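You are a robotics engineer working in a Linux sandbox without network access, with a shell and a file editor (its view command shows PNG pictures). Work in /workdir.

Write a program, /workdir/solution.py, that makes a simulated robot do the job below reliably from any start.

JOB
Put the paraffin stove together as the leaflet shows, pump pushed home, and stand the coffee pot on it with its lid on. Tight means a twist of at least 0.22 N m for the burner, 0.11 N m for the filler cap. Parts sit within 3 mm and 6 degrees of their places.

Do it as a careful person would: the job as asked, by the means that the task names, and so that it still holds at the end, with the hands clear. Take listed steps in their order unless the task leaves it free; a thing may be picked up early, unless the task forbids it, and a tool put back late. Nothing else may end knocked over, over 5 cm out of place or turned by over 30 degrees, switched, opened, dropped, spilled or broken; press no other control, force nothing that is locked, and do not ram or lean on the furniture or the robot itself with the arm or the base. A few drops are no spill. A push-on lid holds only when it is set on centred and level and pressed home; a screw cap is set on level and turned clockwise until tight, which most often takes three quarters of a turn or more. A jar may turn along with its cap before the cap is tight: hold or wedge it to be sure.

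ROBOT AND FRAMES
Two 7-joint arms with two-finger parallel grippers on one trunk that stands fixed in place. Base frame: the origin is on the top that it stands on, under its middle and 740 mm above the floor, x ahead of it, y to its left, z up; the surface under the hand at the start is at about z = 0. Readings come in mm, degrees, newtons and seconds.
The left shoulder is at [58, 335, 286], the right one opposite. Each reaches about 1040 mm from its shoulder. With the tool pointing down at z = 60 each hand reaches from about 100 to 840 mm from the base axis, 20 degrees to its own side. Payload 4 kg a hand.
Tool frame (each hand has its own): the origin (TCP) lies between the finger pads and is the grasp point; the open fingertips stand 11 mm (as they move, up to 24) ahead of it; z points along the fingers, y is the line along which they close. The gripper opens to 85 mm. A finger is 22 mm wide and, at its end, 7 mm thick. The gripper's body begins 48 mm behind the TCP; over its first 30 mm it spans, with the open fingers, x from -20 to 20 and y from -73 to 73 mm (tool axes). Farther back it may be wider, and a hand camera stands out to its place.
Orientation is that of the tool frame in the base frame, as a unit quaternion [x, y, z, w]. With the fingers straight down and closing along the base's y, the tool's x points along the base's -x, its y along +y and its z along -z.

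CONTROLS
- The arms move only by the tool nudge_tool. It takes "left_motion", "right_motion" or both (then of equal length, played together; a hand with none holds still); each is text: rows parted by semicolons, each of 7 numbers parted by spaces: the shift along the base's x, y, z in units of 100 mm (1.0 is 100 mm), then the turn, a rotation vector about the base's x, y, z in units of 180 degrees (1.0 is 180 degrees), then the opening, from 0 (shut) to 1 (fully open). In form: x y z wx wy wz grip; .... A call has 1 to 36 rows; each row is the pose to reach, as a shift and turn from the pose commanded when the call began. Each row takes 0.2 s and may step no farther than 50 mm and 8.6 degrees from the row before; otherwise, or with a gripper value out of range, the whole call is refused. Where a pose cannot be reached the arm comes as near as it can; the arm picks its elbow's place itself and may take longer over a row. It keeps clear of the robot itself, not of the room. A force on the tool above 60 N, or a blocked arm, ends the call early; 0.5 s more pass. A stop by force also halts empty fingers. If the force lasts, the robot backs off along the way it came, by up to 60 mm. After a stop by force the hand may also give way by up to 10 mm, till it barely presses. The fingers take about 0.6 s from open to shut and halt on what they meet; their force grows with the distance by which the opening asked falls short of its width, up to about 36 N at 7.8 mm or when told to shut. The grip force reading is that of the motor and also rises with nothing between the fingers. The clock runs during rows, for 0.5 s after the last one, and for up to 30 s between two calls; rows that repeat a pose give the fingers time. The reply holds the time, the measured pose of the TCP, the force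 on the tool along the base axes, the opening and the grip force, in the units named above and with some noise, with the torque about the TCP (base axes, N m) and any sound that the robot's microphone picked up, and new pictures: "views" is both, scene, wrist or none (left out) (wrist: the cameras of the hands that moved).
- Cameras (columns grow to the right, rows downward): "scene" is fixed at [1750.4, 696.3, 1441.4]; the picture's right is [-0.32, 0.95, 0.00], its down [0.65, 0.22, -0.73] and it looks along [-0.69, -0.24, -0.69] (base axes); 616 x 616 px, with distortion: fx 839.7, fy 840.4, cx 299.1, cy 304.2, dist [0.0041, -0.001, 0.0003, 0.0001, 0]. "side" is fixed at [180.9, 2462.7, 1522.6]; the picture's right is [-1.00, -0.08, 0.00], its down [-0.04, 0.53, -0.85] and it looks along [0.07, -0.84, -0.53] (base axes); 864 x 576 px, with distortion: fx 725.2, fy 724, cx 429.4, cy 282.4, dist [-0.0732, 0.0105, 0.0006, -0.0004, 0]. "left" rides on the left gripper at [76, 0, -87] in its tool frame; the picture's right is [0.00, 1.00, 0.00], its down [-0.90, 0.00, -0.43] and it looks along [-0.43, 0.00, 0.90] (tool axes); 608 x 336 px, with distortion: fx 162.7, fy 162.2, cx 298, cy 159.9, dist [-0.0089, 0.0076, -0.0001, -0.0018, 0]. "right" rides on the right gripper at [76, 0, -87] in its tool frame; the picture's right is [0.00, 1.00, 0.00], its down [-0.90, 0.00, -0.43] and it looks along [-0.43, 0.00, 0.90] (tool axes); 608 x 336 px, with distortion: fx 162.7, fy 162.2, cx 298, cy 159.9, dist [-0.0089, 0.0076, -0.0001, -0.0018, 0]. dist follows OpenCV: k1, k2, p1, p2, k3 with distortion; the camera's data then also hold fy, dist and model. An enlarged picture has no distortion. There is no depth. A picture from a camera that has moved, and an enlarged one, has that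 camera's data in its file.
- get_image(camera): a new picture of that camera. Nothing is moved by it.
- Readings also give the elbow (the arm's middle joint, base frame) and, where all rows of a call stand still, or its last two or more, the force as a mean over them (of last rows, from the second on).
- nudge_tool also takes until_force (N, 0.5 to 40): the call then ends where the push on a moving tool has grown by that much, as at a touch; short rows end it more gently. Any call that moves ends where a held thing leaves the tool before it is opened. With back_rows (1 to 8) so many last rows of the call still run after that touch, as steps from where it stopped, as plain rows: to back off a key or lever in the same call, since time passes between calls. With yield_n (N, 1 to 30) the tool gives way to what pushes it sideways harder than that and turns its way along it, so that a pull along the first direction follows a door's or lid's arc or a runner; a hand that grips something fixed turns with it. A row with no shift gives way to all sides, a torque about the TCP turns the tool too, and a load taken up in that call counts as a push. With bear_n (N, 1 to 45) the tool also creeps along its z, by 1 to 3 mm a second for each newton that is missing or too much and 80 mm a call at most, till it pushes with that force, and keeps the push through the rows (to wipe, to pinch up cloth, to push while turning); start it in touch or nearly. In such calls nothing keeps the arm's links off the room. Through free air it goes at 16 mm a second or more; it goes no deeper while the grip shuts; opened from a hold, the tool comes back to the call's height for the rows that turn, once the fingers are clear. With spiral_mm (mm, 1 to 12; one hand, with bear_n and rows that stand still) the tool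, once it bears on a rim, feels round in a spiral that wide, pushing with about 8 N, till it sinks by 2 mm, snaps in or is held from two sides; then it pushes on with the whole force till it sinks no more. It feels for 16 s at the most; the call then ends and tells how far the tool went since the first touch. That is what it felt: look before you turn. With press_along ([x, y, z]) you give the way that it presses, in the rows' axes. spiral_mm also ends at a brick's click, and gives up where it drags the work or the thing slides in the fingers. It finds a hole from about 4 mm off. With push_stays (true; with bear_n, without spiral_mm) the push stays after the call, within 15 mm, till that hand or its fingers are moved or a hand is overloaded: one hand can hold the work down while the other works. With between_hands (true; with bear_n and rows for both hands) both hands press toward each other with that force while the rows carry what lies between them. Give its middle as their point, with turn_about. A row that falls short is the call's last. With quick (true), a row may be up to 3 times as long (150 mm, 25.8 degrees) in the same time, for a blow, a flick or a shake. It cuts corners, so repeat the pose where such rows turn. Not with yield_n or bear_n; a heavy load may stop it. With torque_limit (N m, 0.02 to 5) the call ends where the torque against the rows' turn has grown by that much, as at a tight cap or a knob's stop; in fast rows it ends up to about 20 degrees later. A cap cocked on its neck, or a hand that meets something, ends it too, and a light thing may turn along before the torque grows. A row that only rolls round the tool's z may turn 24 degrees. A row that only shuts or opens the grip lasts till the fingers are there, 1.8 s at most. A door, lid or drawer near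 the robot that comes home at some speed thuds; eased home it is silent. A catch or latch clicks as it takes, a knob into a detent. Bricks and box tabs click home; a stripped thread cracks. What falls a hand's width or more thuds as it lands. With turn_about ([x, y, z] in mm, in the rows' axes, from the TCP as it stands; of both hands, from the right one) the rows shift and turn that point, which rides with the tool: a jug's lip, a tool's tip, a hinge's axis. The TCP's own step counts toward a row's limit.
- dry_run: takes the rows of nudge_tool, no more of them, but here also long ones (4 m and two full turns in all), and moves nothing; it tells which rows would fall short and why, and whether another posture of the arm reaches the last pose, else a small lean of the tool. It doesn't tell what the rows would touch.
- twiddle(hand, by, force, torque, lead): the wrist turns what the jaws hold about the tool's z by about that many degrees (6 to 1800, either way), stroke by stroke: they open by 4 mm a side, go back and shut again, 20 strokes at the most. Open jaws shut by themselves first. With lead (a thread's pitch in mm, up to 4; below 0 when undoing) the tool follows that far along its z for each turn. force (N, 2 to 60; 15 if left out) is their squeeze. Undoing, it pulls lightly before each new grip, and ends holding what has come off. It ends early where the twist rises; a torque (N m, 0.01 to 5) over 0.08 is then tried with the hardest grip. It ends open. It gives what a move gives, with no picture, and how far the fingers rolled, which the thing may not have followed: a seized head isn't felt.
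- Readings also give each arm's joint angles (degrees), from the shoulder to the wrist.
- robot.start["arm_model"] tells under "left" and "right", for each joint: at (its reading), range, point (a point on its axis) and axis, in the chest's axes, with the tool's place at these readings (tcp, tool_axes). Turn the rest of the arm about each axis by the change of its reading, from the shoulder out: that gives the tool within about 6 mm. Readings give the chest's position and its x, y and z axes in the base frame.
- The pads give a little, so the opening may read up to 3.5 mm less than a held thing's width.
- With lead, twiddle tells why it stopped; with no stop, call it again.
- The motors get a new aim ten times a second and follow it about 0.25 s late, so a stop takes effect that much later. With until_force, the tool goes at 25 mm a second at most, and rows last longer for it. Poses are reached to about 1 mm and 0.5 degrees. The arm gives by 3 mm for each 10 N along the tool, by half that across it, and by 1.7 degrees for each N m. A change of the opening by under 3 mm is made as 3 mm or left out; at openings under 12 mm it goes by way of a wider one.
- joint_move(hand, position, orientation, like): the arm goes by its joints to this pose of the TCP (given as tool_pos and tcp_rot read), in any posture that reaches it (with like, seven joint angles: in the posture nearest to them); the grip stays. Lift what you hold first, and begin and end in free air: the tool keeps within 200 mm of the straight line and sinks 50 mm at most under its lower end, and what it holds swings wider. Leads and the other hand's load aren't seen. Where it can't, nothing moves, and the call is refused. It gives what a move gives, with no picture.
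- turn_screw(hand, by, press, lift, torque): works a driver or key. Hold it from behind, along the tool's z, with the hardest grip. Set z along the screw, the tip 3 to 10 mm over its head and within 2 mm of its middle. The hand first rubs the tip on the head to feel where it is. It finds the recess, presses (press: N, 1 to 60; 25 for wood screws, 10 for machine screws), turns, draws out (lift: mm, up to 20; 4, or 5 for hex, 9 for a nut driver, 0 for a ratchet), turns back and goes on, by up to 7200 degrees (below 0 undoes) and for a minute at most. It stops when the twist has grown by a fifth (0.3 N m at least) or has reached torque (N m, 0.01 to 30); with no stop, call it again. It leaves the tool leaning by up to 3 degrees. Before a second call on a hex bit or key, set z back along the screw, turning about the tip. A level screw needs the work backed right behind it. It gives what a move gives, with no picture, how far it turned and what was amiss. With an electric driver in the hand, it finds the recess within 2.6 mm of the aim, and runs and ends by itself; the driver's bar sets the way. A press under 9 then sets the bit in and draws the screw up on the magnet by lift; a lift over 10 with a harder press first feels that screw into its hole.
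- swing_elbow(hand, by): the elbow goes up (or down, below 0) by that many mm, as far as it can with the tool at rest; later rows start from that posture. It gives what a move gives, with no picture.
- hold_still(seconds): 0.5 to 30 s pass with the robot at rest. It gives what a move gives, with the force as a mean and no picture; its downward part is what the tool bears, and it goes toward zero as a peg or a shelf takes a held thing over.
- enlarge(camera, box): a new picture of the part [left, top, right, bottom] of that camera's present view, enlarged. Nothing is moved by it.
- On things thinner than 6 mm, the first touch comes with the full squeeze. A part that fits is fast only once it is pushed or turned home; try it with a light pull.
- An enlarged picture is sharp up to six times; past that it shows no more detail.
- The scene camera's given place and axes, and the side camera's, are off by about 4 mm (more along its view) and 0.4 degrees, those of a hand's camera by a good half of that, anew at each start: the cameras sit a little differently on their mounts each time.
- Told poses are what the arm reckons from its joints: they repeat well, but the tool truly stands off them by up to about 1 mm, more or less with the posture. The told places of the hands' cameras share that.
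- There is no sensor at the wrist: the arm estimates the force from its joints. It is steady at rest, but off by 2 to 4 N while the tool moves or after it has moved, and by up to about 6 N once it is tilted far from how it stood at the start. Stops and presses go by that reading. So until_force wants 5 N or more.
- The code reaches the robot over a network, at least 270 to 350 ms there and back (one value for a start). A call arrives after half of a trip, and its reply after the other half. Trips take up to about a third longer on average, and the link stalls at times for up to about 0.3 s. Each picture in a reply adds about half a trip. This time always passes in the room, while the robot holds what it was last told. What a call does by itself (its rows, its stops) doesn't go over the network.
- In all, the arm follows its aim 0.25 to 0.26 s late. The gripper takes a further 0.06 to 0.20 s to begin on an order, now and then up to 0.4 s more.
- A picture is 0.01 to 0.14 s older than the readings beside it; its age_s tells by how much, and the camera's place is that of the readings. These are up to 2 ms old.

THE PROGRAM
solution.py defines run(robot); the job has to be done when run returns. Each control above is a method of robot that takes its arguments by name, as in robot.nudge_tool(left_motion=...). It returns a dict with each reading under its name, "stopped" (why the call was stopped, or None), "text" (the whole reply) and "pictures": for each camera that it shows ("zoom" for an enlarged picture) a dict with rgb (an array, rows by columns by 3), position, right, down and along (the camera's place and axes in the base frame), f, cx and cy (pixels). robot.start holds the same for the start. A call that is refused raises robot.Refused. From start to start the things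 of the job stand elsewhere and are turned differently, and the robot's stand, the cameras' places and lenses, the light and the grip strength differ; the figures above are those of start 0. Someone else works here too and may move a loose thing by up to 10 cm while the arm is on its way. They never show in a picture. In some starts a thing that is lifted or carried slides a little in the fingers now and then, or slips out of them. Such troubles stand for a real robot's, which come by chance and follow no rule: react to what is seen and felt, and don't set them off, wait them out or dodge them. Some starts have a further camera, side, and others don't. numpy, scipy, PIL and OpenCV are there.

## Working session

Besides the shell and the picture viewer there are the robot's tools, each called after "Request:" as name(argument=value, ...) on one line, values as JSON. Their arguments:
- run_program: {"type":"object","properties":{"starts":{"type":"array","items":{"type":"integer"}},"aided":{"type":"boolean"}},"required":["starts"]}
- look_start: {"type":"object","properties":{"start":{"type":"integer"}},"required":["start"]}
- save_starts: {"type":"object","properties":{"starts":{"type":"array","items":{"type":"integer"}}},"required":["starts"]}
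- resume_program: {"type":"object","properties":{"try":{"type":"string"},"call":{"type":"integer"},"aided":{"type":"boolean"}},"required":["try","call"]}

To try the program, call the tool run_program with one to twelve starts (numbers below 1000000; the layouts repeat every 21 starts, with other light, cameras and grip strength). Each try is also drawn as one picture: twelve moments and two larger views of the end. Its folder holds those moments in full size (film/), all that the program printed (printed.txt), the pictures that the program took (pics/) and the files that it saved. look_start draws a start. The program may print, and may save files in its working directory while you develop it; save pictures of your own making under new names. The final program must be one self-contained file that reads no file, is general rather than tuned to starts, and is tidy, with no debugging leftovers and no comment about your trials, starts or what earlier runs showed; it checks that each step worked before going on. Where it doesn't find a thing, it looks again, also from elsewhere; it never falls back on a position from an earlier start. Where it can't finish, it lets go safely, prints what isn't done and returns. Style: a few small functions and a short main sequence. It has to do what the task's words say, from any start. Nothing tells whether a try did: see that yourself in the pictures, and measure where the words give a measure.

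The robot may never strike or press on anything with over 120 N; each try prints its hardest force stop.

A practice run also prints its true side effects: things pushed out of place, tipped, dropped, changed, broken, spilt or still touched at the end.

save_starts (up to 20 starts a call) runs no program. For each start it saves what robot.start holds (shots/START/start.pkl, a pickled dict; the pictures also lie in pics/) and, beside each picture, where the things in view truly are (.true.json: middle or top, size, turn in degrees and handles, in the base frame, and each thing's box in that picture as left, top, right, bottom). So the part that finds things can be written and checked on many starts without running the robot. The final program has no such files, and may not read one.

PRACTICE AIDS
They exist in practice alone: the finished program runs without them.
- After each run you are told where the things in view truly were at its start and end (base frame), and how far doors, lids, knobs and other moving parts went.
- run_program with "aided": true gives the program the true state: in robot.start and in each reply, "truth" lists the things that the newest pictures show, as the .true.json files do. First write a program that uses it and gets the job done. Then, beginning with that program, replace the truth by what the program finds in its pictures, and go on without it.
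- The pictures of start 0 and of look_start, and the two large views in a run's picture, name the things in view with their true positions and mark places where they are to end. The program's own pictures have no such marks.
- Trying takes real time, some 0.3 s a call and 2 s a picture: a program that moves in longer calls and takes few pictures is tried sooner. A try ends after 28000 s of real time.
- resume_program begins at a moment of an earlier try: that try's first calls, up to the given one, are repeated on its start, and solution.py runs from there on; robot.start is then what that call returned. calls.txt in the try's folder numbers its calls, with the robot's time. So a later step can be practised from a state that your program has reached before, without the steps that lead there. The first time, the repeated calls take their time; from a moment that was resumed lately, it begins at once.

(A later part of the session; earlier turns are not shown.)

```bash
cd /workdir && cat dev/parts.py dev/look.py
```

```text
# ---------------------------------------------------------------- the stove's parts (mm)

SOCKETS = [turn(Z, angle) @ shift(91.1) for angle in (60, 180, 300)]
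FILLER_STUD = shift(-24, -46)
SPINS = np.array([turn(Z, angle) for angle in range(0, 360, 15)])
TUBE = shift(z=38) @ turn(Y, 90)


def tank_shape():
    """The pump's tube points along x."""
    body = lathe((75.3, 5.4), (82.3, 21.1), (82.3, 46.5), (76.4, 60.8), (58, 70), (10, 77), n=48)
    centre = [lathe((8.7, 70), (8.7, 90.3)), lathe((5, 90.3), (5, 102.5), (4, 103.5), n=16)]
    filler = [lathe((11, 65), (11, 77.5)), lathe((5, 77.5), (5, 87), (4, 88), n=16)]
    pieces = [body, *centre, *(apply(FILLER_STUD, piece) for piece in filler), apply(TUBE, lathe((11.1, 70), (11.1, 94.3)))]
    pieces += [apply(socket, box(-8.3, 8.3, -5.3, 5.3, 2.3, 57.9)) for socket in SOCKETS]
    return Shape(pieces, [apply(TUBE, lathe((10, 94.31))), *(apply(socket, oblong(-6.6, 6.6, -3.5, 3.5, 57.9)) for socket in SOCKETS)])


def turned_shape(*profiles, rims=(), step=1):
    """A round thing, from the profiles of its pieces and the (radius, height) of further rims."""
    sides = 48 if max(profiles[0])[0] > 50 else 32
    return Shape([lathe(*profile, n=sides) for profile in profiles], [lathe(rim)[::1 if rim[1] else -1] for rim in rims], step, symmetric=True)


def pump_shape():
    """From the leather at the origin along z to the knob."""
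    return turned_shape([(6.9, 0), (6.9, 10.4)], [(2.4, 10.4), (2.4, 78.5)], [(4.7, 50.6), (6.9, 56.6), (6.9, 67)],
                        [(11.4, 67), (11.4, 74.5)], [(8.3, 78.5), (9.8, 80), (9.8, 94.5), (8.3, 96)])


def burner_shape():
    """Its head looks much the same either way up."""
    shape = turned_shape([(10.3, 0), (10.3, 15)], [(23.5, 35.7), (23.5, 43.8)], [(23.5, 43.8), (23.5, 50)],
                         [(7, 40), (7, 55.8), (5.6, 58)], rims=[(21.5, 50)])
    shape.flip = shift(z=35.7 + 50) @ turn(X, 180)
    return shape


def leg_shape():
    """The foot is at the origin and the arm points along -x."""
    return Shape([plate([(-4.8, 0), (4.8, 0), (4.8, 164), (-1.9, 164), (-4.8, 159)], 3.8),
                  plate([(-55.9, 148.7), (-55.9, 156.2), (0, 156.2), (0, 145.6)], 3.4),
                  plate([(-11.4, 146.3), (-4.6, 138.8), (0, 150), (-11.4, 150)], 3.0),
                  plate([(-6.8, 156), (-1.9, 163.8), (0, 156)], 3.0)], step=1)


def pot_shape():
    """The handle points along x."""
    handle = [(44, 0, 76.1), (86.3, 0, 78.6), (93.6, 0, 45.7), (87.9, 0, 33.5), (58, 0, 23.7)]
    spout = [((-58, 0, 30), 9.3), ((-77.2, 0, 47.7), 7.4), ((-83, 0, 73), 5.4), ((-95.5, 0, 88.4), 4.3)]
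    pieces = [lathe((55.2, 0), (60.6, 3.5), (60.6, 37), (40.4, 90), n=48)]
    pieces += [rod(a, b, 5) for a, b in zip(handle, handle[1:])] + [rod(a, b, ra, rb) for (a, ra), (b, rb) in zip(spout, spout[1:])]
    return Shape(pieces)


def lid_shape():
    return turned_shape([(38, 0), (38, 9.5)], [(44.1, 9.5), (44.1, 11), (30, 18), (8, 23)], [(4.5, 20), (4.5, 30)],
                        [(11, 30), (11, 37.9), (7.9, 41)])


def stand_shape():
    return Shape([box(-39.7, 39.7, -74.8, 74.8, 0, 10.3)] + [box(14.5, 34.5, y - 8.5, y + 8.5, 10.3, 44.5) for y in (-50, 0, 50)])


LEG_PLACES = [shift(23.9, y, 18) @ turn(Y, -3) for y in (-50, 0, 50)]
HOLDERS = {"leg stand": ("leg", LEG_PLACES), "pump rest": ("pump", [shift(-47, 0, 20) @ turn(Y, 90)])}
IN_HOLDERS = [kind for kind, _ in HOLDERS.values()]
ON_THE_TABLE = ["tank", "pot", "ring", "leg stand", "lid", "pump rest", "peg", "spirit cup", "large cap", "filler cap", "burner", "small cap"]
CAPS = {"filler cap": 27, "spirit cup": 50.5, "small cap": 22, "large cap": 39.3}
WEIGHTS = {"tank": 5.6, "pot": 3.3}
TUMBLES = {"pump": [86 * X], "burner": [a * X for a in (68, 90, 0, 156, 180)], "leg": [-71 * Y, 90 * Y, 90 * X, -90 * X],
           "pot": [0 * X, *(a * X + b * Y for a in (-77, 77) for b in (-54, 54)), 180 * X],
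           "ring": [a * X for a in (0, 180, 22, 158, 42, 138)], "lid": [0 * X, 140 * X, 180 * X], **{kind: [0 * X, 90 * X, 180 * X] for kind in CAPS}}
SHAPES = {
    "tank": tank_shape(), "pump": pump_shape(), "burner": burner_shape(), "leg": leg_shape(), "pot": pot_shape(), "lid": lid_shape(),
    "filler cap": turned_shape([(13.3, 0), (13.55, 9), (13.55, 17.2), (5, 18)], rims=[(7.1, 0)]),
    "spirit cup": turned_shape([(25.2, 0), (25.2, 13.7)], rims=[(22.3, 13.7), (5.4, 0)]),
    "small cap": turned_shape([(11, 0), (11, 19), (10, 20.1)], rims=[(10, 20.11), (8.5, 0)]),
    "large cap": turned_shape([(19.6, 0), (19.6, 22.5), (18, 26.2), (3, 28)], rims=[(16.4, 0)]),
    "ring": turned_shape([(80.3, 0), (80.3, 8), (78.3, 10)], rims=[(36, 10), (36, 0)], step=1.5),
    "peg": turned_shape([(27.2, 0), (27.2, 10.2)], [(4.5, 10.2), (4.5, 22)]),
    "leg stand": stand_shape(),
    "pump rest": Shape([box(-50, 50, -20, 20, 0, 5)]),
    "leaflet": Shape([np.vstack([oblong(-210, 210, -97, -95, 0), oblong(-210, 210, 46, 48, 265)])], step=6),
    "leaflet's room": Shape([np.vstack([oblong(-222, 222, -112, -60, 0), oblong(-222, 222, 35, 60, 270)])], step=50),
    "table": Shape([box(-700, 700, -440, 440, -1, 0)], step=15),
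}


class Thing:
    """Something on the table or on the stove. It is lost while its pose is only a guess."""

    def __init__(self, kind, pose=None):
        self.kind, self.shape, self.weight = kind, SHAPES[kind], WEIGHTS.get(kind, 1)
        self.lost, self.dropped, self.refits = pose is None, False, 0
        self.rest_at(self.tumbles[0] if self.lost else pose)

    def rest_at(self, pose):
        self.pose, self.level, self.rest = pose, pose[2, 3], pose

    def fell(self, obstacles):
        """Takes it to have dropped straight down: back to where it was, or onto whatever is below."""
        if norm((self.pose - self.rest)[:2, 3]) < 15:
            self.pose = self.rest
        else:
            while self.skin[:, 2].min() > 0 and obstacles.query(self.skin)[0].min() > 3:
                self.pose = shift(z=-2) @ self.pose
        self.rest_at(self.pose)
        self.lost = self.dropped = True
        return Failed(f"the {self.kind} slipped out of the fingers")

    def missed(self):
        self.lost = True
        return Failed(f"the {self.kind} is not where it was")

    @property
    def corners(self):
        return apply(self.pose, self.shape.corners)

    @property
    def skin(self):
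        """Points on its surface; while it is lost, also where it last rested."""
        return np.vstack([apply(pose, self.shape.skin) for pose in (self.pose, self.rest)[:1 + self.lost]])

    @property
    def middle(self):
        return apply(self.pose, self.shape.middle)

    @property
    def on_table(self):
        return self.corners[:, 2].min() < 8

    @property
    def tumbles(self):
        """The poses in which it may come to lie on the table, apart from its turn about the vertical."""
        return [self.shape.lying(tip) for tip in TUMBLES.get(self.kind, [0 * X])]

    @property
    def as_it_lay(self):
        return max(self.tumbles, key=lambda rest: rest[2, :3] @ self.rest[2, :3])

    @property
    def next_rest(self):
        """How it is to be put down next: upright if it can stand."""
        return self.as_it_lay if self.kind in IN_HOLDERS else np.eye(4)

    def variants(self, pose):
        """The poses in which the thing is the same as in this one."""
        level = turn(Z, np.degrees(np.arctan2(pose[2, 1], pose[2, 0])) * (tilt(pose) > 20))
        return pose @ level @ SPINS if self.shape.symmetric else pose[None]
# ---------------------------------------------------------------- keeping track of things

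SEEN, FOUND, SURE = 0.28, 0.34, 0.45
STANDING, LYING, FREE = (3, 3, 0.5, 0, 0, 3), (2, 2, 1, 2, 2, 3), (3, 3, 3, 4, 4, 4)
HELD, HELD_FLAT = (4, 1, 3, 1, 5, 1), (4, 0, 3, 0, 5, 0)


def among_things(cell, thing, views):
    """The views, with the other things as what may hide this one."""
    views = [copy(view) for view in views]
    for view in views:
        others = [t for t in cell.things if t is not thing and not t.lost and view.within(view.project(t.corners), -30).any()]
        view.blockers = view.blockers + [(t.shape, t.pose) for t in others]
    return views


def locate(cell, thing, views, guess, moves, spread, about):
    """Fits the thing to the views, from the guess and from the best of its moves, which lie about 2 mm apart.
    The moves and the spread are in the axes of the pose "about". Gives its score, or 0 if it isn't seen."""
    views = among_things(cell, thing, views)
    starts = [guess] + search(thing.shape, about @ moves @ inv(about) @ guess, views, 2, 3)
    fits = [refine(thing.shape, pose, views, spread, 3, about) for pose in starts]
    pose, score = max(fits, key=lambda fit: fit[1] + 0.02 * (fit is fits[0]))
    two_faced = thing.kind == "burner" or (thing.dropped and thing.kind in (*CAPS, "ring"))
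    if two_faced and all(hand.held is not thing for hand in cell.hands):
        flipped = refine(thing.shape, pose @ thing.shape.flip, views, spread, 3, about)
        log("   evidence", pose[2, 2].round(1), round(evidence(thing.shape, pose, views)), round(evidence(thing.shape, flipped[0], views)))  # dev
        pose, score = max((pose, score), flipped, key=lambda fit: evidence(thing.shape, fit[0], views))
    log(f"   located {thing.kind} {score:.2f} {show(pose)} moved {show(inv(thing.pose) @ pose)}", np.round([f[1] for f in fits], 2))  # dev
    keep(thing.kind, views, [(thing.shape, pose)])  # dev
    if score < SEEN:
        return 0
    thing.pose = pose
    return score


def recheck(cell, thing, views):
    """Finds a thing close to where it stood. Gives whether it is there."""
    upright = tilt(thing.pose) < 1
    turnable = not (upright and thing.shape.symmetric)
    spread = np.multiply(STANDING if upright else LYING, [1, 1, 1, 1, 1, turnable])
    guess = shift(z=thing.level - thing.pose[2, 3]) @ thing.pose
    score = locate(cell, thing, views, guess, product(grid(14, 14), turns(Z, 12 * turnable, 2)), spread, frame(thing.middle))
    thing.pose = thing.shape.grounded(thing.pose)
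    return score > 0


def look_in_hand(hand, views):
    """Finds how the held thing has slid and turned between the pads; the first view is the hand's own. Gives whether it is seen."""
    thing, tool, before = hand.held, views[0].pose @ inv(hand.camera @ hand.mount), hand.held.pose
    guess, spread = (tool @ hand.as_taken, HELD_FLAT) if thing.kind == "leg" and hand.width < 6 else (before, HELD)
    moves = product(grid(x=14, z=14), turns(Y, 24, 1.5 if thing.kind in IN_HOLDERS else 4))
    score = locate(hand.cell, thing, views, guess, moves, spread, tool)
    if score < FOUND:
        moves = product(grid(18, 4, 30), product(turns(X, 12, 4), turns(Y, 32, 4)))
        score = locate(hand.cell, thing, views, thing.pose, moves, FREE, tool)
    hand.in_hand = inv(hand.pose) @ thing.pose
    if max(apart(inv(hand.pose) @ before @ inv(hand.in_hand), np.eye(4))) > 10:
        raise Failed(f"the {thing.kind} has slid in the fingers")
    return score > 0


def calibrate(hand, lookouts):
    """Finds how the camera truly sits on the hand, from views of the tank from near and far."""
    cell, tank, views = hand.cell, hand.cell.the("tank"), []
    hand.other.park()
    for slant in (35, 35, 35, 10):
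        if hand.go_see(tank.middle, 290, slant, views, [tank]):
            views.append(hand.zoom(tank.corners))
    far = [view for some in lookouts for view in some if view.mount is hand.mount and view.clear(tank.corners).any()]
    both, fits = among_things(cell, tank, views + far), []
    for hand.mount[:] in grid(4, 4, step=4):
        pose, = search(tank.shape, tank.pose @ product(grid(14, 14), turns(Z, 3, 1.5)), views or far, 8, 1)
        for reach in (8, 4, 2):
            pose, score = refine(tank.shape, pose, both, (3, 3, 0, 0, 0, 2), reach, mount=hand.mount, play=3)
        fits.append((score, pose, hand.mount.copy()))
    score, tank.pose, hand.mount[:] = max(fits, key=lambda fit: fit[0])
    log("   fits", np.round([f[0] for f in fits], 2))  # dev
    log("   mount", show(hand.mount), "tank", show(tank.pose), round(score, 2), len(both))  # dev
    keep("cal", views[:4], [(tank.shape, tank.pose)])  # dev


def watch(hand, thing, base, point, busy=None):
    """Views of the thing from this hand and, from the side, from the other. With both, the base is found anew and
    each camera's view is brought into line with it."""
    cell, other, points = hand.cell, hand.other, np.vstack([thing.corners, point])
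    if other.duty != "watching" and not other.go_see(point, 260, 55, (), [thing, base], unit(np.cross(Z, hand.pose[:3, 1])), busy):
        return [hand.zoom(points)]
    other.duty = "watching"
    pairs = [[h.zoom(points), h.zoom(base.corners)] for h in (hand, other)]
    if not recheck(cell, base, sum(pairs, [])):
        raise base.missed()
    for pair in pairs:
        pair[0].mount = pair[1].mount = pair[0].mount.copy()
        refine(base.shape, base.pose, among_things(cell, base, pair), np.zeros(6), mount=pair[0].mount, play=0.7)
    return [pair[0] for pair in pairs]
```

```bash
cd /workdir && cat dev/find.py
```

```text
# ---------------------------------------------------------------- finding things

Fit = namedtuple("Fit", "score pose marks lookout")
LOOKOUTS = [(-40, 0, 0, 75, 0, 105, 0), (-15, 15, 0, 45, 0, 100, 0), (5, -5, 0, 60, 0, 105, 0)]
SWINGS = (0, 35, -20, 60, 18)


class Hopeless(Exception):
    """The job can't be finished."""


def look_round(cell, swing):
    """Views of the table from high up: for each lookout the whole picture, then enlarged parts of it."""
    lookouts, ground = [], (shift(500) @ grid(580, 860, step=20))[:, :3, 3]
    for hand in cell.hands:
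        hand.take_posture(hand.raised(hand.posture, 500))
        hand.set_grip(0 if hand.held else FULL)
    for hand in cell.hands:
        hand.other.park()
        for bearing, *joints in LOOKOUTS:
            posture = np.array([hand.outward * (bearing + swing), *joints])
            room = hand.clearance(posture[None], cell.obstacles(extra=hand.other.body_points()), load=True)
            if room > 20 and hand.take_posture(posture):
                eye = (hand.pose @ hand.camera)[:3, 3]
                lookouts.append([hand.picture()] + hand.mosaic(ground[norm((ground - eye)[:, :2], axis=1) < 0.9 * eye[2]]))
    return lookouts


def placings(shape, rest, places, slack):
    """The resting pose in all turns about the vertical, with the shape's middle over each of the places."""
    count = 1 if shape.symmetric and tilt(rest) < 5 else int(4 * shape.radius / slack)
    rest = frame(apply(rest, shape.middle) * [-1, -1, 0]) @ rest
    return product(np.float32(places), np.float32([turn(Z, 360 * i / count) @ rest for i in range(count)]))


def ranked(fits, tolerance):
    """The poses of unlike fits, in the order of the votes that they get from the lookouts."""
    fits, tally = sorted(fits, key=lambda fit: fit.score), []
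    while fits:
        alike = [norm(fit.marks - fits[-1].marks, axis=1).max() < tolerance for fit in fits]
        votes = {fit.lookout: max(0, fit.score - 0.25) for fit in compress(fits, alike)}
        tally.append((sum(votes.values()), fits[-1].pose))
        fits = list(compress(fits, np.logical_not(alike)))
    log("   votes", np.sort([v for v, _ in tally])[::-1][:4].round(2))  # dev
    return [pose for votes, pose in sorted(tally, key=lambda entry: -entry[0]) if votes > 0.1]


def detect(cell, shape, rests, lookouts, near=0 * X, within=np.inf):
    """The poses in which the shape seems to lie on the table within that distance of a point, the likeliest first."""
    slack, fits = 0.8 * shape.radius ** 0.5, []
    places = cell.table @ grid(700, 440, step=slack) if cell.table is not None else shift(300) @ grid(600, 600, step=slack)
    places = places[norm(places[:, :2, 3] - near[:2], axis=1) < within]
    known = [apply(t.pose, piece) for t in cell.things if not t.lost and t.kind not in ("ring", "pump rest") for piece in t.shape.pieces]
    if cell.table is not None and shape.radius < 200:
        rim = apply(cell.table, oblong(-700, 700, -440, 440, 0))
        known += [piece for a, b in zip(rim, np.roll(rim, 1, 0)) for piece in np.linspace([a, (29 * a + b) / 30], [(a + 29 * b) / 30, b], 30)]
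    for number, views in enumerate(lookouts):
        views = among_things(cell, None, views)
        for view in views:
            view.overlooked = view.overlooked + known
        for rest in rests:
            in_sight = np.any([view.clear(places[:, :3, 3] + apply(rest, shape.middle)[2] * Z) for view in views], 0)
            spread = (slack, slack, 0, 0, 0, 8) if tilt(rest) < 5 else (slack, slack, 3, 8, 8, 8)
            for pose in search(shape, placings(shape, rest, places[in_sight], slack), views, slack, 3) if in_sight.any() else ():
                pose, score = refine(shape, exact(pose), views, spread, 1.5 * slack, frame(apply(pose, shape.middle)))
                fits.append(Fit(score, pose, apply(pose, shape.marks), number))
    DBG[:] = fits  # dev
    return ranked(fits, 12 + slack)


def by_handiness(cell, thing):
    """The hands in the order in which they are fit to look at the thing."""
    return sorted(cell.hands, key=lambda hand: (bool(hand.held), abs(norm((hand.shoulder - thing.middle)[:2]) - 450)))


def close_views(cell, thing):
    """Two views of the place where the thing is thought to be; three of a dropped thing."""
    views = []
    for hand in by_handiness(cell, thing):
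        for slant in (15, 40, 40)[len(views):2 + thing.dropped]:
            hand.other.park()
            if hand.go_see(thing.middle, 190 + thing.shape.radius, slant, views, [thing]):
                views.append(hand.zoom(thing.corners, 40 if thing.dropped else 20))
    return views


def plausible(cell, thing, pose):
    """Whether the thing can be in that pose: where it last was, or else above the table, mostly in the open,
    and with edges of its own rather than those of other things."""
    if norm(apply(pose, thing.shape.marks) - apply(thing.rest, thing.shape.marks), axis=1).max() < 15:
        return True
    points, others = apply(pose, thing.shape.skin), [t for t in cell.things if not t.lost and t is not thing]
    eye = points.mean(0) + 1000 * Z
    hidden = np.any([t.shape.hides(apply(inv(t.pose), eye), apply(inv(t.pose), points)) for t in others], 0)
    borrowed = cKDTree(np.vstack([apply(t.pose, t.shape.points) for t in others])).query(apply(pose, thing.shape.points))[0] < 4
    return points[:, 2].min() > -5 and hidden.mean() < 0.5 and borrowed.mean() < 0.45


def sharpen(cell, thing, guess, views):
    """The score and the pose of the thing's best fit near the guess; a leg's straight post suits many edges, and counts for less."""
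    thing.pose = guess
    about = frame(thing.middle) @ turn(Z, np.degrees(np.arctan2(guess[1, 2], guess[0, 2])))
    if tilt(guess) < 1:
        moves, spread = product(grid(12, 12), turns(Z, 0 if thing.shape.symmetric else 180, 2.5)), (3, 3, 0, 0, 0, 3)
    else:
        moves, spread = product(grid(12, 12, 12), product(turns(Z, 15, 5), turns(Y, 20, 5))), FREE
    score = locate(cell, thing, views, guess, moves, spread, about) * (0.85 if thing.kind == "leg" else 1)
    return score * plausible(cell, thing, thing.pose), thing.shape.grounded(thing.pose)


def look_closely(cell, thing, guess):
    """Checks and sharpens a guess. A fallen thing may lean on others in any way, and a leg's post may have
    its arm at either end and to any side. Gives the score and the pose."""
    thing.pose, shape = guess, thing.shape
    if not (views := close_views(cell, thing)):
        return 0, guess
    fit, shown = sharpen(cell, thing, guess, views), among_things(cell, thing, views)

    def bettered(poses):
        poses = sorted((pose for pose in poses if plausible(cell, thing, pose)), key=lambda pose: -evidence(shape, pose, shown))
        fits = [fit] + [sharpen(cell, thing, shape.grounded(pose), views) for pose in poses[:1]]
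        return max(fits, key=lambda fit: evidence(shape, fit[1], shown) if fit[0] else -np.inf)

    if (thing.dropped or tilt(guess) > 5) and fit[0] < SURE:
        fit = bettered(home_in(shape, pose @ spin, shown) for pose in (guess, guess @ shape.flip) for spin in SPINS[::24 if shape.symmetric else 6])
    if thing.dropped and thing.kind == "leg":
        rolls = product(turns(Z, 180, 3), grid(z=40))
        twins = [twin for pose in (fit[1], fit[1] @ shape.flip) for twin in search(shape, pose @ rolls, shown, 3, 3)]
        fit = bettered(refine(shape, twin, shown, FREE, 3, frame(apply(twin, shape.middle)))[0] for twin in twins)
    return fit


def confirm(cell, thing, guesses, enough=FOUND):
    """Settles on the best of the guesses for a thing, by close looks; without any good one it stays lost."""
    best, thing.lost = (0, thing.pose), True
    for guess in guesses:
        if best[0] < SURE:
            best = max(best, look_closely(cell, thing, guess), key=lambda option: option[0])
    thing.pose, thing.lost = thing.rest, best[0] < enough
    if not thing.lost:
        thing.rest_at(best[1])


def find_room(cell, pictures):
    """Finds the table and the leaflet; the wall stands behind the table's edge on the leaflet's side."""
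    for cell.table in detect(cell, SHAPES["table"], [np.eye(4)], pictures)[:1]:
        for pose in detect(cell, SHAPES["leaflet"], [np.eye(4)], pictures)[:1]:
            cell.things.insert(0, Thing("leaflet's room", pose))
            back = cell.table[:3, 1] * np.sign((inv(cell.table) @ pose)[1, 3])
            cell.wall = np.r_[back[:2], back @ cell.table[:3, 3] + 450]
            log("table", show(cell.table), "leaflet", show(pose), "wall", cell.wall)  # dev
            return True
    cell.table = None
    return False


def find_things(cell, things, lookouts, anyhow, within):
    """Looks for the things within that distance of where they last were: as they were set down and, if dropped or
    with anyhow, as they may have tumbled. The big ones are placed roughly before a hand goes near."""
    def guesses(thing):
        log("detect", thing.kind)  # dev
        rests = ([] if thing.dropped else [thing.rest]) + (thing.tumbles if thing.dropped or anyhow else [])
        return detect(cell, thing.shape, rests, lookouts, thing.middle, within)[:3]

    rough = {}
    for thing in things:
        if thing.shape.radius > 100 and (poses := guesses(thing)):
            rough[thing], thing.pose, thing.lost = poses, poses[0], False
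    for hand in cell.hands if cell.the("tank") in rough else ():
        calibrate(hand, lookouts)
    for thing in things:
        confirm(cell, thing, rough.get(thing) or guesses(thing))


def find_lost(cell, within=280):
    """Looks where a thing last was, then nearby, then all over the table from other lookouts each time, until nothing is lost."""
    for thing in cell.things:
        if thing.lost and cell.table is not None:
            confirm(cell, thing, [thing.pose], FOUND if thing.kind in WEIGHTS else SURE)
    for swing in SWINGS:
        if lost := [thing for thing in cell.things if thing.lost]:
            lookouts = look_round(cell, swing if cell.wall is not None else -abs(swing) / 3)
            if cell.table is not None or find_room(cell, [views[:1] for views in lookouts]):
                find_things(cell, lost, [views[1:] for views in lookouts], swing != 0, np.inf if swing else within)
    if lost := [thing.kind for thing in cell.things if thing.lost]:
        raise Hopeless(f"not found: {', '.join(lost)}")


def survey(cell):
    """Finds everything on the table, the big things first."""
    cell.things = [Thing(kind) for kind in ON_THE_TABLE]
    for holder, (kind, places) in HOLDERS.items():
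        cell.the(holder).shape = SHAPES[holder].joined(SHAPES[kind], *places)
    find_lost(cell, np.inf)
    for holder, (kind, places) in HOLDERS.items():
        cell.the(holder).shape = SHAPES[holder]
        cell.things += [Thing(kind, cell.the(holder).pose @ place) for place in places]
DBG = []  # dev
```

```bash
cd /workdir && cat dev/motion.py
```

```text
# ---------------------------------------------------------------- the arms

DOWN = frame(R=np.diag([-1.0, 1, -1]))
FULL = 85.0
JOINT_LIMITS = np.array([(-173, 173), (-124, 124), (-173, 173), (12, 144), (-173, 173), (-116, 116), (-173, 173)])
LINK_ROOM = 68
LINK_MOMENTS, MOST_MOMENT = np.array([20.5, 9.2, 3.2]), 31.3


class Failed(Exception):
    """A step could not be done."""


class Refused(Failed):
    """The robot refused a call."""


def fingertip(opening):
    """How far the fingertips stand ahead of the TCP."""
    return np.sqrt(57.15 ** 2 - (opening / 2 - 5.5) ** 2) - 32.85


def hand_spheres(opening):
    """The gripper, its camera and the wrist as rows of x, y, z, radius in the tool frame."""
    tip, y = fingertip(opening), opening / 2
    finger = [(x, y + 3.5, tip - z, 3.5) for x in (-8, 0, 8) for z in (3, 11, 19)]
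    finger += [(x, y + r, tip - z, r) for x in (-4, 4) for z, r in ((28, 8), (38, 10), (52, 13))]
    finger += [(0, 0.6 * y + 27, -48, 14), (0, 27, -65, 20), (0, 53, -68, 20), (0, 40, -92, 26)]
    finger += [(78, 12, -99, 20), (78, 34, -99, 20)]
    body = [(0, 0, -68, 22), (0, 0, -112, 42), (50, 0, -120, 28), (0, 0, -165, 62)]
    body += [(0, 0, z, 48) for z in (-220, -265, -310)]
    return np.array(finger + [(x, -y, z, r) for x, y, z, r in finger] + body, float)


@cache
def finger_shape(opening):
    """The fingers and the palm, as far as they block the hand's camera."""
    tip, y = fingertip(opening), opening / 2
    finger = np.vstack([box(-11.5, 11.5, y - 0.5, y + 8, tip - 1, tip + 0.5), box(-14, 14, y - 0.5, y + 14, tip - 38, tip - 20)])
    link = np.vstack([box(-13, 13, y + 1, y + 24, tip - 50, tip - 39), box(-15, 15, 14, 66, -84, -72)])
    mirror = np.array([1, -1, 1])
    return Shape([finger, finger * mirror, link, link * mirror, box(-21, 21, -40, 40, -90, -54)], step=50)


def ball_points(spheres):
    a = np.arange(60)
    z = 1 - (2 * a + 1) / 60
    ball = np.c_[np.sqrt(1 - z * z) * np.cos(2.4 * a), np.sqrt(1 - z * z) * np.sin(2.4 * a), z]
    return (spheres[:, None, :3] + spheres[:, None, 3:] * ball).reshape(-1, 3)


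def chain(a, b, radius, count):
    return np.c_[np.linspace(a, b, count), np.full(count, radius)]


def beyond(value, start, scale):
    return np.maximum(0, value - start) / scale


class Arm:
    """The geometry of one arm. A posture is a row of seven joint angles, signed alike for both arms;
    planned postures keep the elbow straight above the line from the shoulder to the wrist."""

    def __init__(self, cell, side):
        model = cell.reading["arm_model"][side]
        points = np.array([*model["point"], model["tcp"]]) + cell.reading["chest position"]
        self.cell, self.side, self.shoulder = cell, side, np.r_[points[0, :2], points[1, 2]]
        self.upper, self.fore, self.length = norm(np.diff(points[[1, 3, 5, 7]], axis=0), axis=1)
        self.outward = np.sign(self.shoulder[1])
        self.signs = np.where([1, 0, 1, 0, 1, 0, 1], self.outward, 1) * [-1, 1, 1, 1, 1, 1, 1]
        self.held, self.in_hand, self.as_taken, self.width = None, None, None, 0
        self.trail, self.snags = [], []

    def read(self, name):
        return np.array(self.cell.reading[f"{self.side}_{name}"], float)

    @property
    def pose(self):
        return frame(self.read("tool_pos"), Rot.from_quat(self.read("tcp_rot")).as_matrix())

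    @property
    def posture(self):
        return self.read("joint angles") * self.signs

    @property
    def opening(self):
        return min(FULL, float(self.read("opening")))

    @property
    def other(self):
        return next(hand for hand in self.cell.hands if hand is not self)

    def forward(self, postures):
        """Elbow, wrist and tool pose for each posture."""
        upper = Rot.from_euler("ZYZ", postures[:, :3], degrees=True)
        fore = upper * Rot.from_euler("YZ", postures[:, 3:5], degrees=True)
        tool = fore * Rot.from_euler("YZ", postures[:, 5:] + [0, 180], degrees=True)
        elbow = self.shoulder + self.upper * upper.apply(Z)
        wrist = elbow + self.fore * fore.apply(Z)
        poses = np.tile(np.eye(4), (len(postures), 1, 1))
        poses[:, :3, :3], poses[:, :3, 3] = tool.as_matrix(), wrist + self.length * tool.apply(Z)
        return elbow, wrist, poses

    def inverse(self, poses):
        """The posture for each tool pose; it lies outside the joint limits where the pose is out of reach."""
        x, y, z = (poses[:, :3, 3] - self.length * poses[:, :3, 2] - self.shoulder).T
        bend = np.arccos(np.clip((x * x + y * y + z * z - self.upper ** 2 - self.fore ** 2) / (2 * self.upper * self.fore), -1, 1))
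        lift = np.arctan2(np.hypot(x, y), z) - np.arctan2(self.fore * np.sin(bend), self.upper + self.fore * np.cos(bend))
        bearing = np.arctan2(y, x)
        M = Rot.from_euler("ZY", np.c_[bearing, lift + bend]).as_matrix().transpose(0, 2, 1) @ poses[:, :3, :3]
        side = np.where(M[:, 0, 2] < -0.4 * np.abs(M[:, 1, 2]), -1, 1)
        roll, spin = np.arctan2(side * M[:, 1, 2], side * M[:, 0, 2]), np.arctan2(-side * M[:, 2, 1], side * M[:, 2, 0])
        return np.degrees(np.c_[bearing, lift, 0 * lift, bend, roll, side * np.arccos(np.clip(M[:, 2, 2], -1, 1)), spin])

    def moment(self, postures, weight):
        """The moment (N m) about the shoulder of the three links and of a weight (N) in the hand."""
        _, lift, _, bend, roll, wrist, _ = np.radians(postures).T
        outward = np.c_[np.sin(lift), np.sin(lift + bend), np.cos(wrist) * np.sin(lift + bend) + np.sin(wrist) * np.cos(roll) * np.cos(lift + bend)]
        return outward @ (LINK_MOMENTS + weight * np.array([self.upper, self.fore, self.length]) / 1000)

    def strain(self, postures, weight=0):
        """How awkward each posture is; infinite where it can't be taken or the arm has twice failed to take it."""
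        (bearing, _, _, bend, _, wrist, spin), overload = np.abs(postures).T, self.moment(postures, weight) - MOST_MOMENT
        strain = (beyond(-bend, -45, 15) + beyond(bend, 128, 8) + beyond(-wrist, -28, 10) + beyond(wrist, 102, 8)
                  + beyond(spin, 125, 30) + beyond(bearing, 100, 25) + beyond(overload, -1.5, 0.3))
        excess = np.maximum(JOINT_LIMITS[:, 0] - postures, postures - JOINT_LIMITS[:, 1]).max(1)
        snags = sum(np.abs(postures - snag).max(1) < 8 for snag in self.snags)
        return np.where((excess < 0) & (overload < 0) & (snags < 2), strain + beyond(excess, -8, 1.5) + 6 * snags, np.inf)

    def snagged(self, goal, what):
        self.snags.append(self.inverse(goal[None])[0])
        return Failed(f"the {self.side} hand {what}")

    def spheres(self, postures, opening, load=False):
        """The hand, (with load) what it holds, and the arm, as spheres in the base frame for each posture."""
        local = hand_spheres(opening)
        if load and self.held:
            skin = thinned(apply(self.in_hand, self.held.shape.skin), 14)
            local = np.vstack([local, np.c_[skin, np.full(len(skin), 5)]])
        elbow, wrist, poses = self.forward(postures)
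        arm = [wrist + f * (elbow - wrist) for f in (0.2, 0.4, 0.6, 0.8, 1)]
        arm += [elbow + f * (self.shoulder - elbow) for f in (0.15, 0.3, 0.45, 0.6)]
        centres = local[:, :3] @ poses[:, :3, :3].transpose(0, 2, 1) + poses[:, None, :3, 3]
        return np.concatenate([centres, np.stack(arm, 1)], 1), np.r_[local[:, 3], np.full(len(arm), 52)]

    def body_points(self, *tools):
        """Points round the arm as it stands now, or with its tool in each of the given poses."""
        centres, radii = self.spheres(self.inverse(np.array(tools)) if tools else self.posture[None], self.opening, True)
        radii = np.where(radii > 45, LINK_ROOM, radii)
        return ball_points(np.vstack([part for c in centres for part in (np.c_[c, radii], chain(c[-1], self.shoulder, LINK_ROOM, 5))]))

    def outline(self):
        """The arm's links, as far as they block a view."""
        (elbow,), (wrist,), (pose,) = self.forward(self.posture[None])
        joints = [self.shoulder * [1, 1, 0], self.shoulder, elbow, wrist, apply(pose, -130 * Z)]
        return Shape([rod(a, b, 48) for a, b in zip(joints, joints[1:])], step=500)

    def clearance(self, postures, obstacles, opening=None, load=False):
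        """The least gap (mm, up to 40) to the obstacles and the wall in each posture; below 0 where it meets the table."""
        centres, radii = self.spheres(postures, self.opening if opening is None else opening, load)
        gaps = np.empty(centres.shape[:2])
        for group in (radii < 15, radii >= 15):
            gaps[:, group] = obstacles.query(centres[:, group], distance_upper_bound=radii[group].max() + 40)[0]
        if self.cell.wall is not None:
            gaps = np.minimum(gaps, self.cell.wall[2] - centres[..., :2] @ self.cell.wall[:2])
        height = centres[..., 2] - radii
        gaps = np.minimum(gaps - radii, np.where(radii > 4, height, np.where(height < 0.5, -1, 40)))
        return np.minimum(gaps.min(1), 40)

    def raised(self, posture, height):
        """The posture with the tool at least this high, as far as the arm allows."""
        _, (wrist,), (pose,) = self.forward(posture[None])
        x, y, z = wrist - self.shoulder
        z = min(620, z + max(0, height - pose[2, 3]))
        scale = min(1, np.sqrt(max((self.upper + self.fore - 25) ** 2 - z * z, 1)) / np.hypot(x, y))
        result = self.inverse((frame(self.shoulder + [scale * x, scale * y, z] - wrist) @ pose)[None])[0]
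        if np.abs(result - posture)[[4, 6]].max() > 100:
            result[4:] = posture[4:]
        return np.clip(result, *JOINT_LIMITS.T)

    def route(self, goal):
        """Postures along a clear way from the present one to the goal, or None."""
        obstacles = self.cell.obstacles(extra=self.other.body_points())
        start, ends = self.posture, np.array([self.posture, goal])
        at_ends, places = self.clearance(ends, obstacles, load=True), self.forward(ends)[2][:, :3, 3]

        def clear(corners, wanted=12):
            postures = sweep(corners, [2, 2, 2, 2, 3.5, 3.5, 8])
            from_ends = norm(self.forward(postures)[2][:, None, :3, 3] - places, axis=2)
            near_ends = (at_ends - 1 - (wanted < 20) * at_ends.clip(0) / 3 + wanted * from_ends / 200).min(1)
            return (self.clearance(postures, obstacles, load=True) >= np.minimum(wanted, near_ends)).all()

        ways = [[start, goal]] + [[start, self.raised(start, z), self.raised(goal, z), goal] for z in (160, 230, 300, 370, 440, 520)]
        return next((way for wanted in (30, 15) for way in ways if clear(way, wanted)), None) or explore(start, goal, self.trail[:-9:-1], clear)


def sweep(corners, steps):
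    """Postures along straight lines between the given ones, no further apart than the steps."""
    lines = [np.linspace(a, b, int(np.abs((b - a) / steps).max()) + 2)[1:] for a, b in zip(corners, corners[1:])]
    return np.vstack([corners[0], *lines])


def explore(start, goal, trail, clear):
    """A way between two postures, or None: trees of random steps grow from the goal and from the trail that led to the start."""
    trees, random, weights = ([[start]], [[goal]]), np.random.default_rng(0), [1, 1, 0, 1, 0.5, 0.5, 0.2]
    for posture in trail:
        if clear([trees[0][-1][-1], posture]):
            trees[0].append(trees[0][-1] + [posture])
    for i in range(1500):
        tree, other = trees[i % 2], trees[1 - i % 2]
        aim = random.uniform((-120, -30, 0, 30, -80, 15, -160), (120, 60, 0, 135, 80, 110, 160))
        if i % 4 > 1:
            aim = np.clip(random.normal(tree[random.integers(len(tree))][-1], (25, 15, 0, 15, 25, 25, 40)), *0.97 * JOINT_LIMITS.T)
        branch = min(tree, key=lambda way: norm((way[-1] - aim) * weights))
        tip = branch[-1] + (aim - branch[-1]) * min(1, random.uniform(5, 50) / norm((aim - branch[-1]) * weights))
        if clear([branch[-1], tip]):
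            tree.append(branch + [tip])
            nearest = min(other, key=lambda way: norm((way[-1] - tip) * weights))
            if clear([tip, nearest[-1]]):
                return shortened((branch + [tip] + nearest[::-1])[::-1 if i % 2 else 1], clear)
    return None


def shortened(way, clear):
    """The way without the corners that can be cut."""
    if len(way) < 3:
        return way
    return way[:1] + shortened(way[next((k for k in range(len(way) - 1, 1, -1) if clear([way[0], way[k]])), 1):], clear)


class Hand(Arm):
    """An arm's moves, its gripper and its camera. Its duty (parked, watching, holding) lasts until it moves."""

    def __init__(self, cell, side):
        super().__init__(cell, side)
        picture = cell.reading["pictures"][side]
        self.mount, self.duty, self.aim, self.grip, self.gape = np.eye(4), None, self.pose, FULL, FULL
        self.camera = inv(self.pose) @ View(picture, self.mount).told
        self.f, self.centre, self.size = picture["f"], np.array([picture["cx"], picture["cy"]]), np.array(picture["rgb"].shape[1::-1])

    def command(self, control, **arguments):
        """Any call that moves this hand. Gives why it was stopped, or None."""
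        stopped = self.cell.call(control, **arguments)["stopped"]
        self.duty, self.aim = None, self.pose
        if self.held:
            self.held.pose = self.pose @ self.in_hand
            if self.opening < max(0.5 * self.width, self.width - 8):
                thing, self.held = self.held, None
                raise thing.fell(self.cell.obstacles(thing))
        return stopped

    def hold(self, thing, grasp):
        """Notes what the fingers have shut on."""
        self.held, self.in_hand, self.as_taken, self.width = thing, inv(self.pose) @ thing.pose, inv(grasp.pose), self.opening

    def play(self, poses, **options):
        """One call of rows. Gives why it was stopped, or None."""
        here = self.aim
        rows = [(*(T[:3, 3] - here[:3, 3]) / 100, *Rot.from_matrix(T[:3, :3] @ here[:3, :3].T).as_rotvec() / np.pi, self.grip / FULL) for T in poses]
        options[f"{self.side}_motion"] = "; ".join(" ".join(f"{v:.5f}" for v in row) for row in rows)
        stopped = self.command("nudge_tool", **options)
        if not stopped and "bear_n" not in options:
            self.aim = poses[-1]
        return stopped

    def move(self, goal, step=30, **options):
        """A straight move, with rows of about that many mm. Gives why it was stopped, or None."""
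        distance, angle = apart(self.aim, goal)
        count = min(36, int(max(distance / step, angle / 6)) + 1)
        return self.play([between(self.aim, goal, (i + 1) / count) for i in range(count)], **options)

    def settle(self, goal, step=30):
        """A straight move in free air."""
        for _ in range(3):
            if self.move(goal, step):
                raise self.snagged(goal, "was stopped on its way")
            distance, angle = apart(self.pose, goal)
            if distance < 1.2 and angle < 0.8:
                return
            self.aim = self.pose
        if distance > 3 or angle > 2:
            raise self.snagged(goal, "didn't get where it should")

    def swing(self, start, goal, splits=3):
        """A move by the joints; where the robot refuses it, two shorter ones. Gives whether it got there."""
        (pose,), middle = self.forward(goal[None])[2], (start + goal) / 2
        try:
            stopped = self.command("joint_move", hand=self.side, position=pose[:3, 3].tolist(), like=(goal * self.signs).tolist(),
                                   orientation=Rot.from_matrix(pose[:3, :3]).as_quat().tolist())
        except Refused:
            log("   refused", start.round(), goal.round())  # dev
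            return splits > 0 and self.swing(start, middle, splits - 1) and self.swing(middle, goal, splits - 1)
        if stopped:
            raise self.snagged(pose, "was stopped on its way")
        self.aim = pose
        return True

    def take_posture(self, goal):
        """Goes to a posture by a clear way. Gives whether it got there."""
        way = self.route(goal)
        if way is None:
            return False
        corners = way[:1] + [after for before, after in zip(way, way[1:]) if np.abs(after - before).max() > 0.3]
        postures = sweep(corners, [50, 40, 60, 50, 70, 60, 170])
        self.trail += corners
        return all(self.swing(*pair) for pair in zip(postures, postures[1:]))

    def travel(self, goal):
        if not self.take_posture(self.inverse(goal[None])[0]):
            raise self.snagged(goal, "found no clear way")

        """Sets the fingers; the gape is their last opening other than shut."""
        if opening != self.grip:
            self.grip, self.gape = opening, opening or self.grip
            self.play([self.aim])

    def park(self, insist=True):
        """Takes the hand high up and outward, as far aside as the wall allows; the other one first, if need be."""
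        if self.duty == "parked":
            return
        bearings = range(0 if self.cell.wall is None else 60, -31, -15)
        postures = np.array([(self.outward * bearing, -5, 0, 60, 0, 105, 0) for bearing in bearings], float)
        roomy = self.clearance(postures, self.cell.obstacles(), FULL, load=True) >= 39
        if any(self.take_posture(posture) for posture in postures[roomy][:2]):
            self.duty = "parked"
        elif insist:
            self.other.park(False)
            self.park(False)
        else:
            raise Failed(f"the {self.side} arm found no way aside")

    def picture(self, middle=0, part=1):
        """That part of the camera's picture (by its width) round a pixel."""
        half = self.size / 2 * np.clip(part, 1 / 6, 1)
        middle = np.clip(middle, half, self.size - half)
        reply = self.cell.call("enlarge", camera=self.side, box=[int(v) for v in (*(middle - half), *(middle + half))])
        view = View(reply["pictures"]["zoom"], self.mount)
        for hand in self.cell.hands:
            fingers = finger_shape(round(hand.opening))
            view.blockers += [(fingers, hand.pose), (hand.outline(), np.eye(4))]
            view.overlooked += [apply(hand.pose, piece) for piece in fingers.pieces if hand is self]
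        return view

    def pixels_of(self, points):
        """Where the points lie in the camera's picture, and the pixels to a mm there."""
        local = apply(inv(self.pose @ self.camera @ self.mount), points)
        scale = self.f / np.maximum(local[:, 2:], 30)
        return self.centre + scale * local[:, :2], scale

    def zoom(self, points, margin=8):
        """An enlarged picture that holds the points, with a margin in mm."""
        pixels, scale = self.pixels_of(points)
        low, high = (pixels - margin * scale).min(0), (pixels + margin * scale).max(0)
        return self.picture((low + high) / 2, ((high - low) / self.size).max())

    def mosaic(self, points):
        """Pictures with about one pixel to a mm that hold as many of the points as are in view."""
        pixels, scale = self.pixels_of(points)
        pixels, part = pixels[((pixels > 0) & (pixels < self.size * [1, 0.75])).all(1)], np.clip(np.median(scale), 1 / 6, 1)
        tiles, counts = np.unique((pixels - pixels.min(0)) // (part * self.size), axis=0, return_counts=True)
        return [self.picture(pixels.min(0) + (tile + 0.5) * part * self.size, part) for tile in tiles[counts > counts.max() / 5]]

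    def go_see(self, point, distance, slant, seen=(), ignored=(), across=0 * X, busy=None):
        """Points the camera at a point from about slant degrees off the vertical, unlike the views already seen and
        square to the direction across. It keeps out of the other arm's way, or of the points that are busy."""
        aims = apply(self.camera, np.outer([distance, 1.5 * distance], unit(np.array([0, -0.28, 1]))))
        poses = product(frame(point) @ product(SPINS, turns(Y, 60, 10)), np.array([turn(Y, -5) @ DOWN @ frame(-aim) for aim in aims]))
        postures, cameras = self.inverse(poses), poses @ self.camera
        rays = unit(cameras[:, :3, 3] - point)
        cost = self.strain(postures) + np.abs(np.degrees(np.arccos(rays[:, 2])) - slant) / 12 + tilt(poses) / 60
        cost += np.abs(postures - self.posture).max(1) / 200 + 8 * (rays @ across) ** 2 + np.resize([0, 2], len(poses))
        for view in seen:
            cost += np.maximum(0, 2 * cameras[:, :3, 0] @ view.told[:3, 0]) + 3 * np.exp((rays @ unit(view.told[:3, 3] - point) - 1) / 0.1)
        arm = self.other.body_points()
        sight = point + rays[:, None] * np.arange(35, distance, 10)[:, None]
        cost += 6 * (self.cell.obstacles(*ignored, extra=arm).query(sight, distance_upper_bound=20)[0].min(1) < 14)
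        cost[self.clearance(postures, self.cell.obstacles(extra=arm if busy is None else busy), load=True) < 25] = np.inf
        return any(self.take_posture(postures[i]) for i in np.argsort(cost)[:4] if np.isfinite(cost[i]))


class Cell:
    """The robot's latest readings, what is known of the things around it, and how many parts are fitted."""

    def __init__(self, robot):
        self.robot, self.reading = robot, dict(robot.start)
        self.things, self.table, self.wall, self.fitted = [], None, None, 0
        self.hands = [Hand(self, side) for side in ("left", "right")]
        trunk = [chain((0, 0, 20), (0, 0, 100), 55, 4), chain((-40, 0, 110), (50, 0, 110), 35, 4), chain((0, 0, 100), (-100, 0, 820), 30, 30)]
        trunk += [chain(hand.shoulder * [1, 1, 0], hand.shoulder, LINK_ROOM, 12) for hand in self.hands]
        self.trunk = ball_points(np.vstack(trunk))

    def call(self, control, **arguments):
        try:
            reply = getattr(self.robot, control)(**arguments)
        except self.robot.Refused as reason:
            raise Refused(f"{control} was refused ({reason})") from None
        self.reading.update(reply)
        return reply

    def the(self, kind):
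        return next(thing for thing in self.things if thing.kind == kind)

    def obstacles(self, *ignored, extra=None):
        ignored += tuple(hand.held for hand in self.hands)
        clouds = [thing.skin for thing in self.things if thing not in ignored]
        return cKDTree(np.vstack([self.trunk, *clouds] + ([] if extra is None else [extra])))
```

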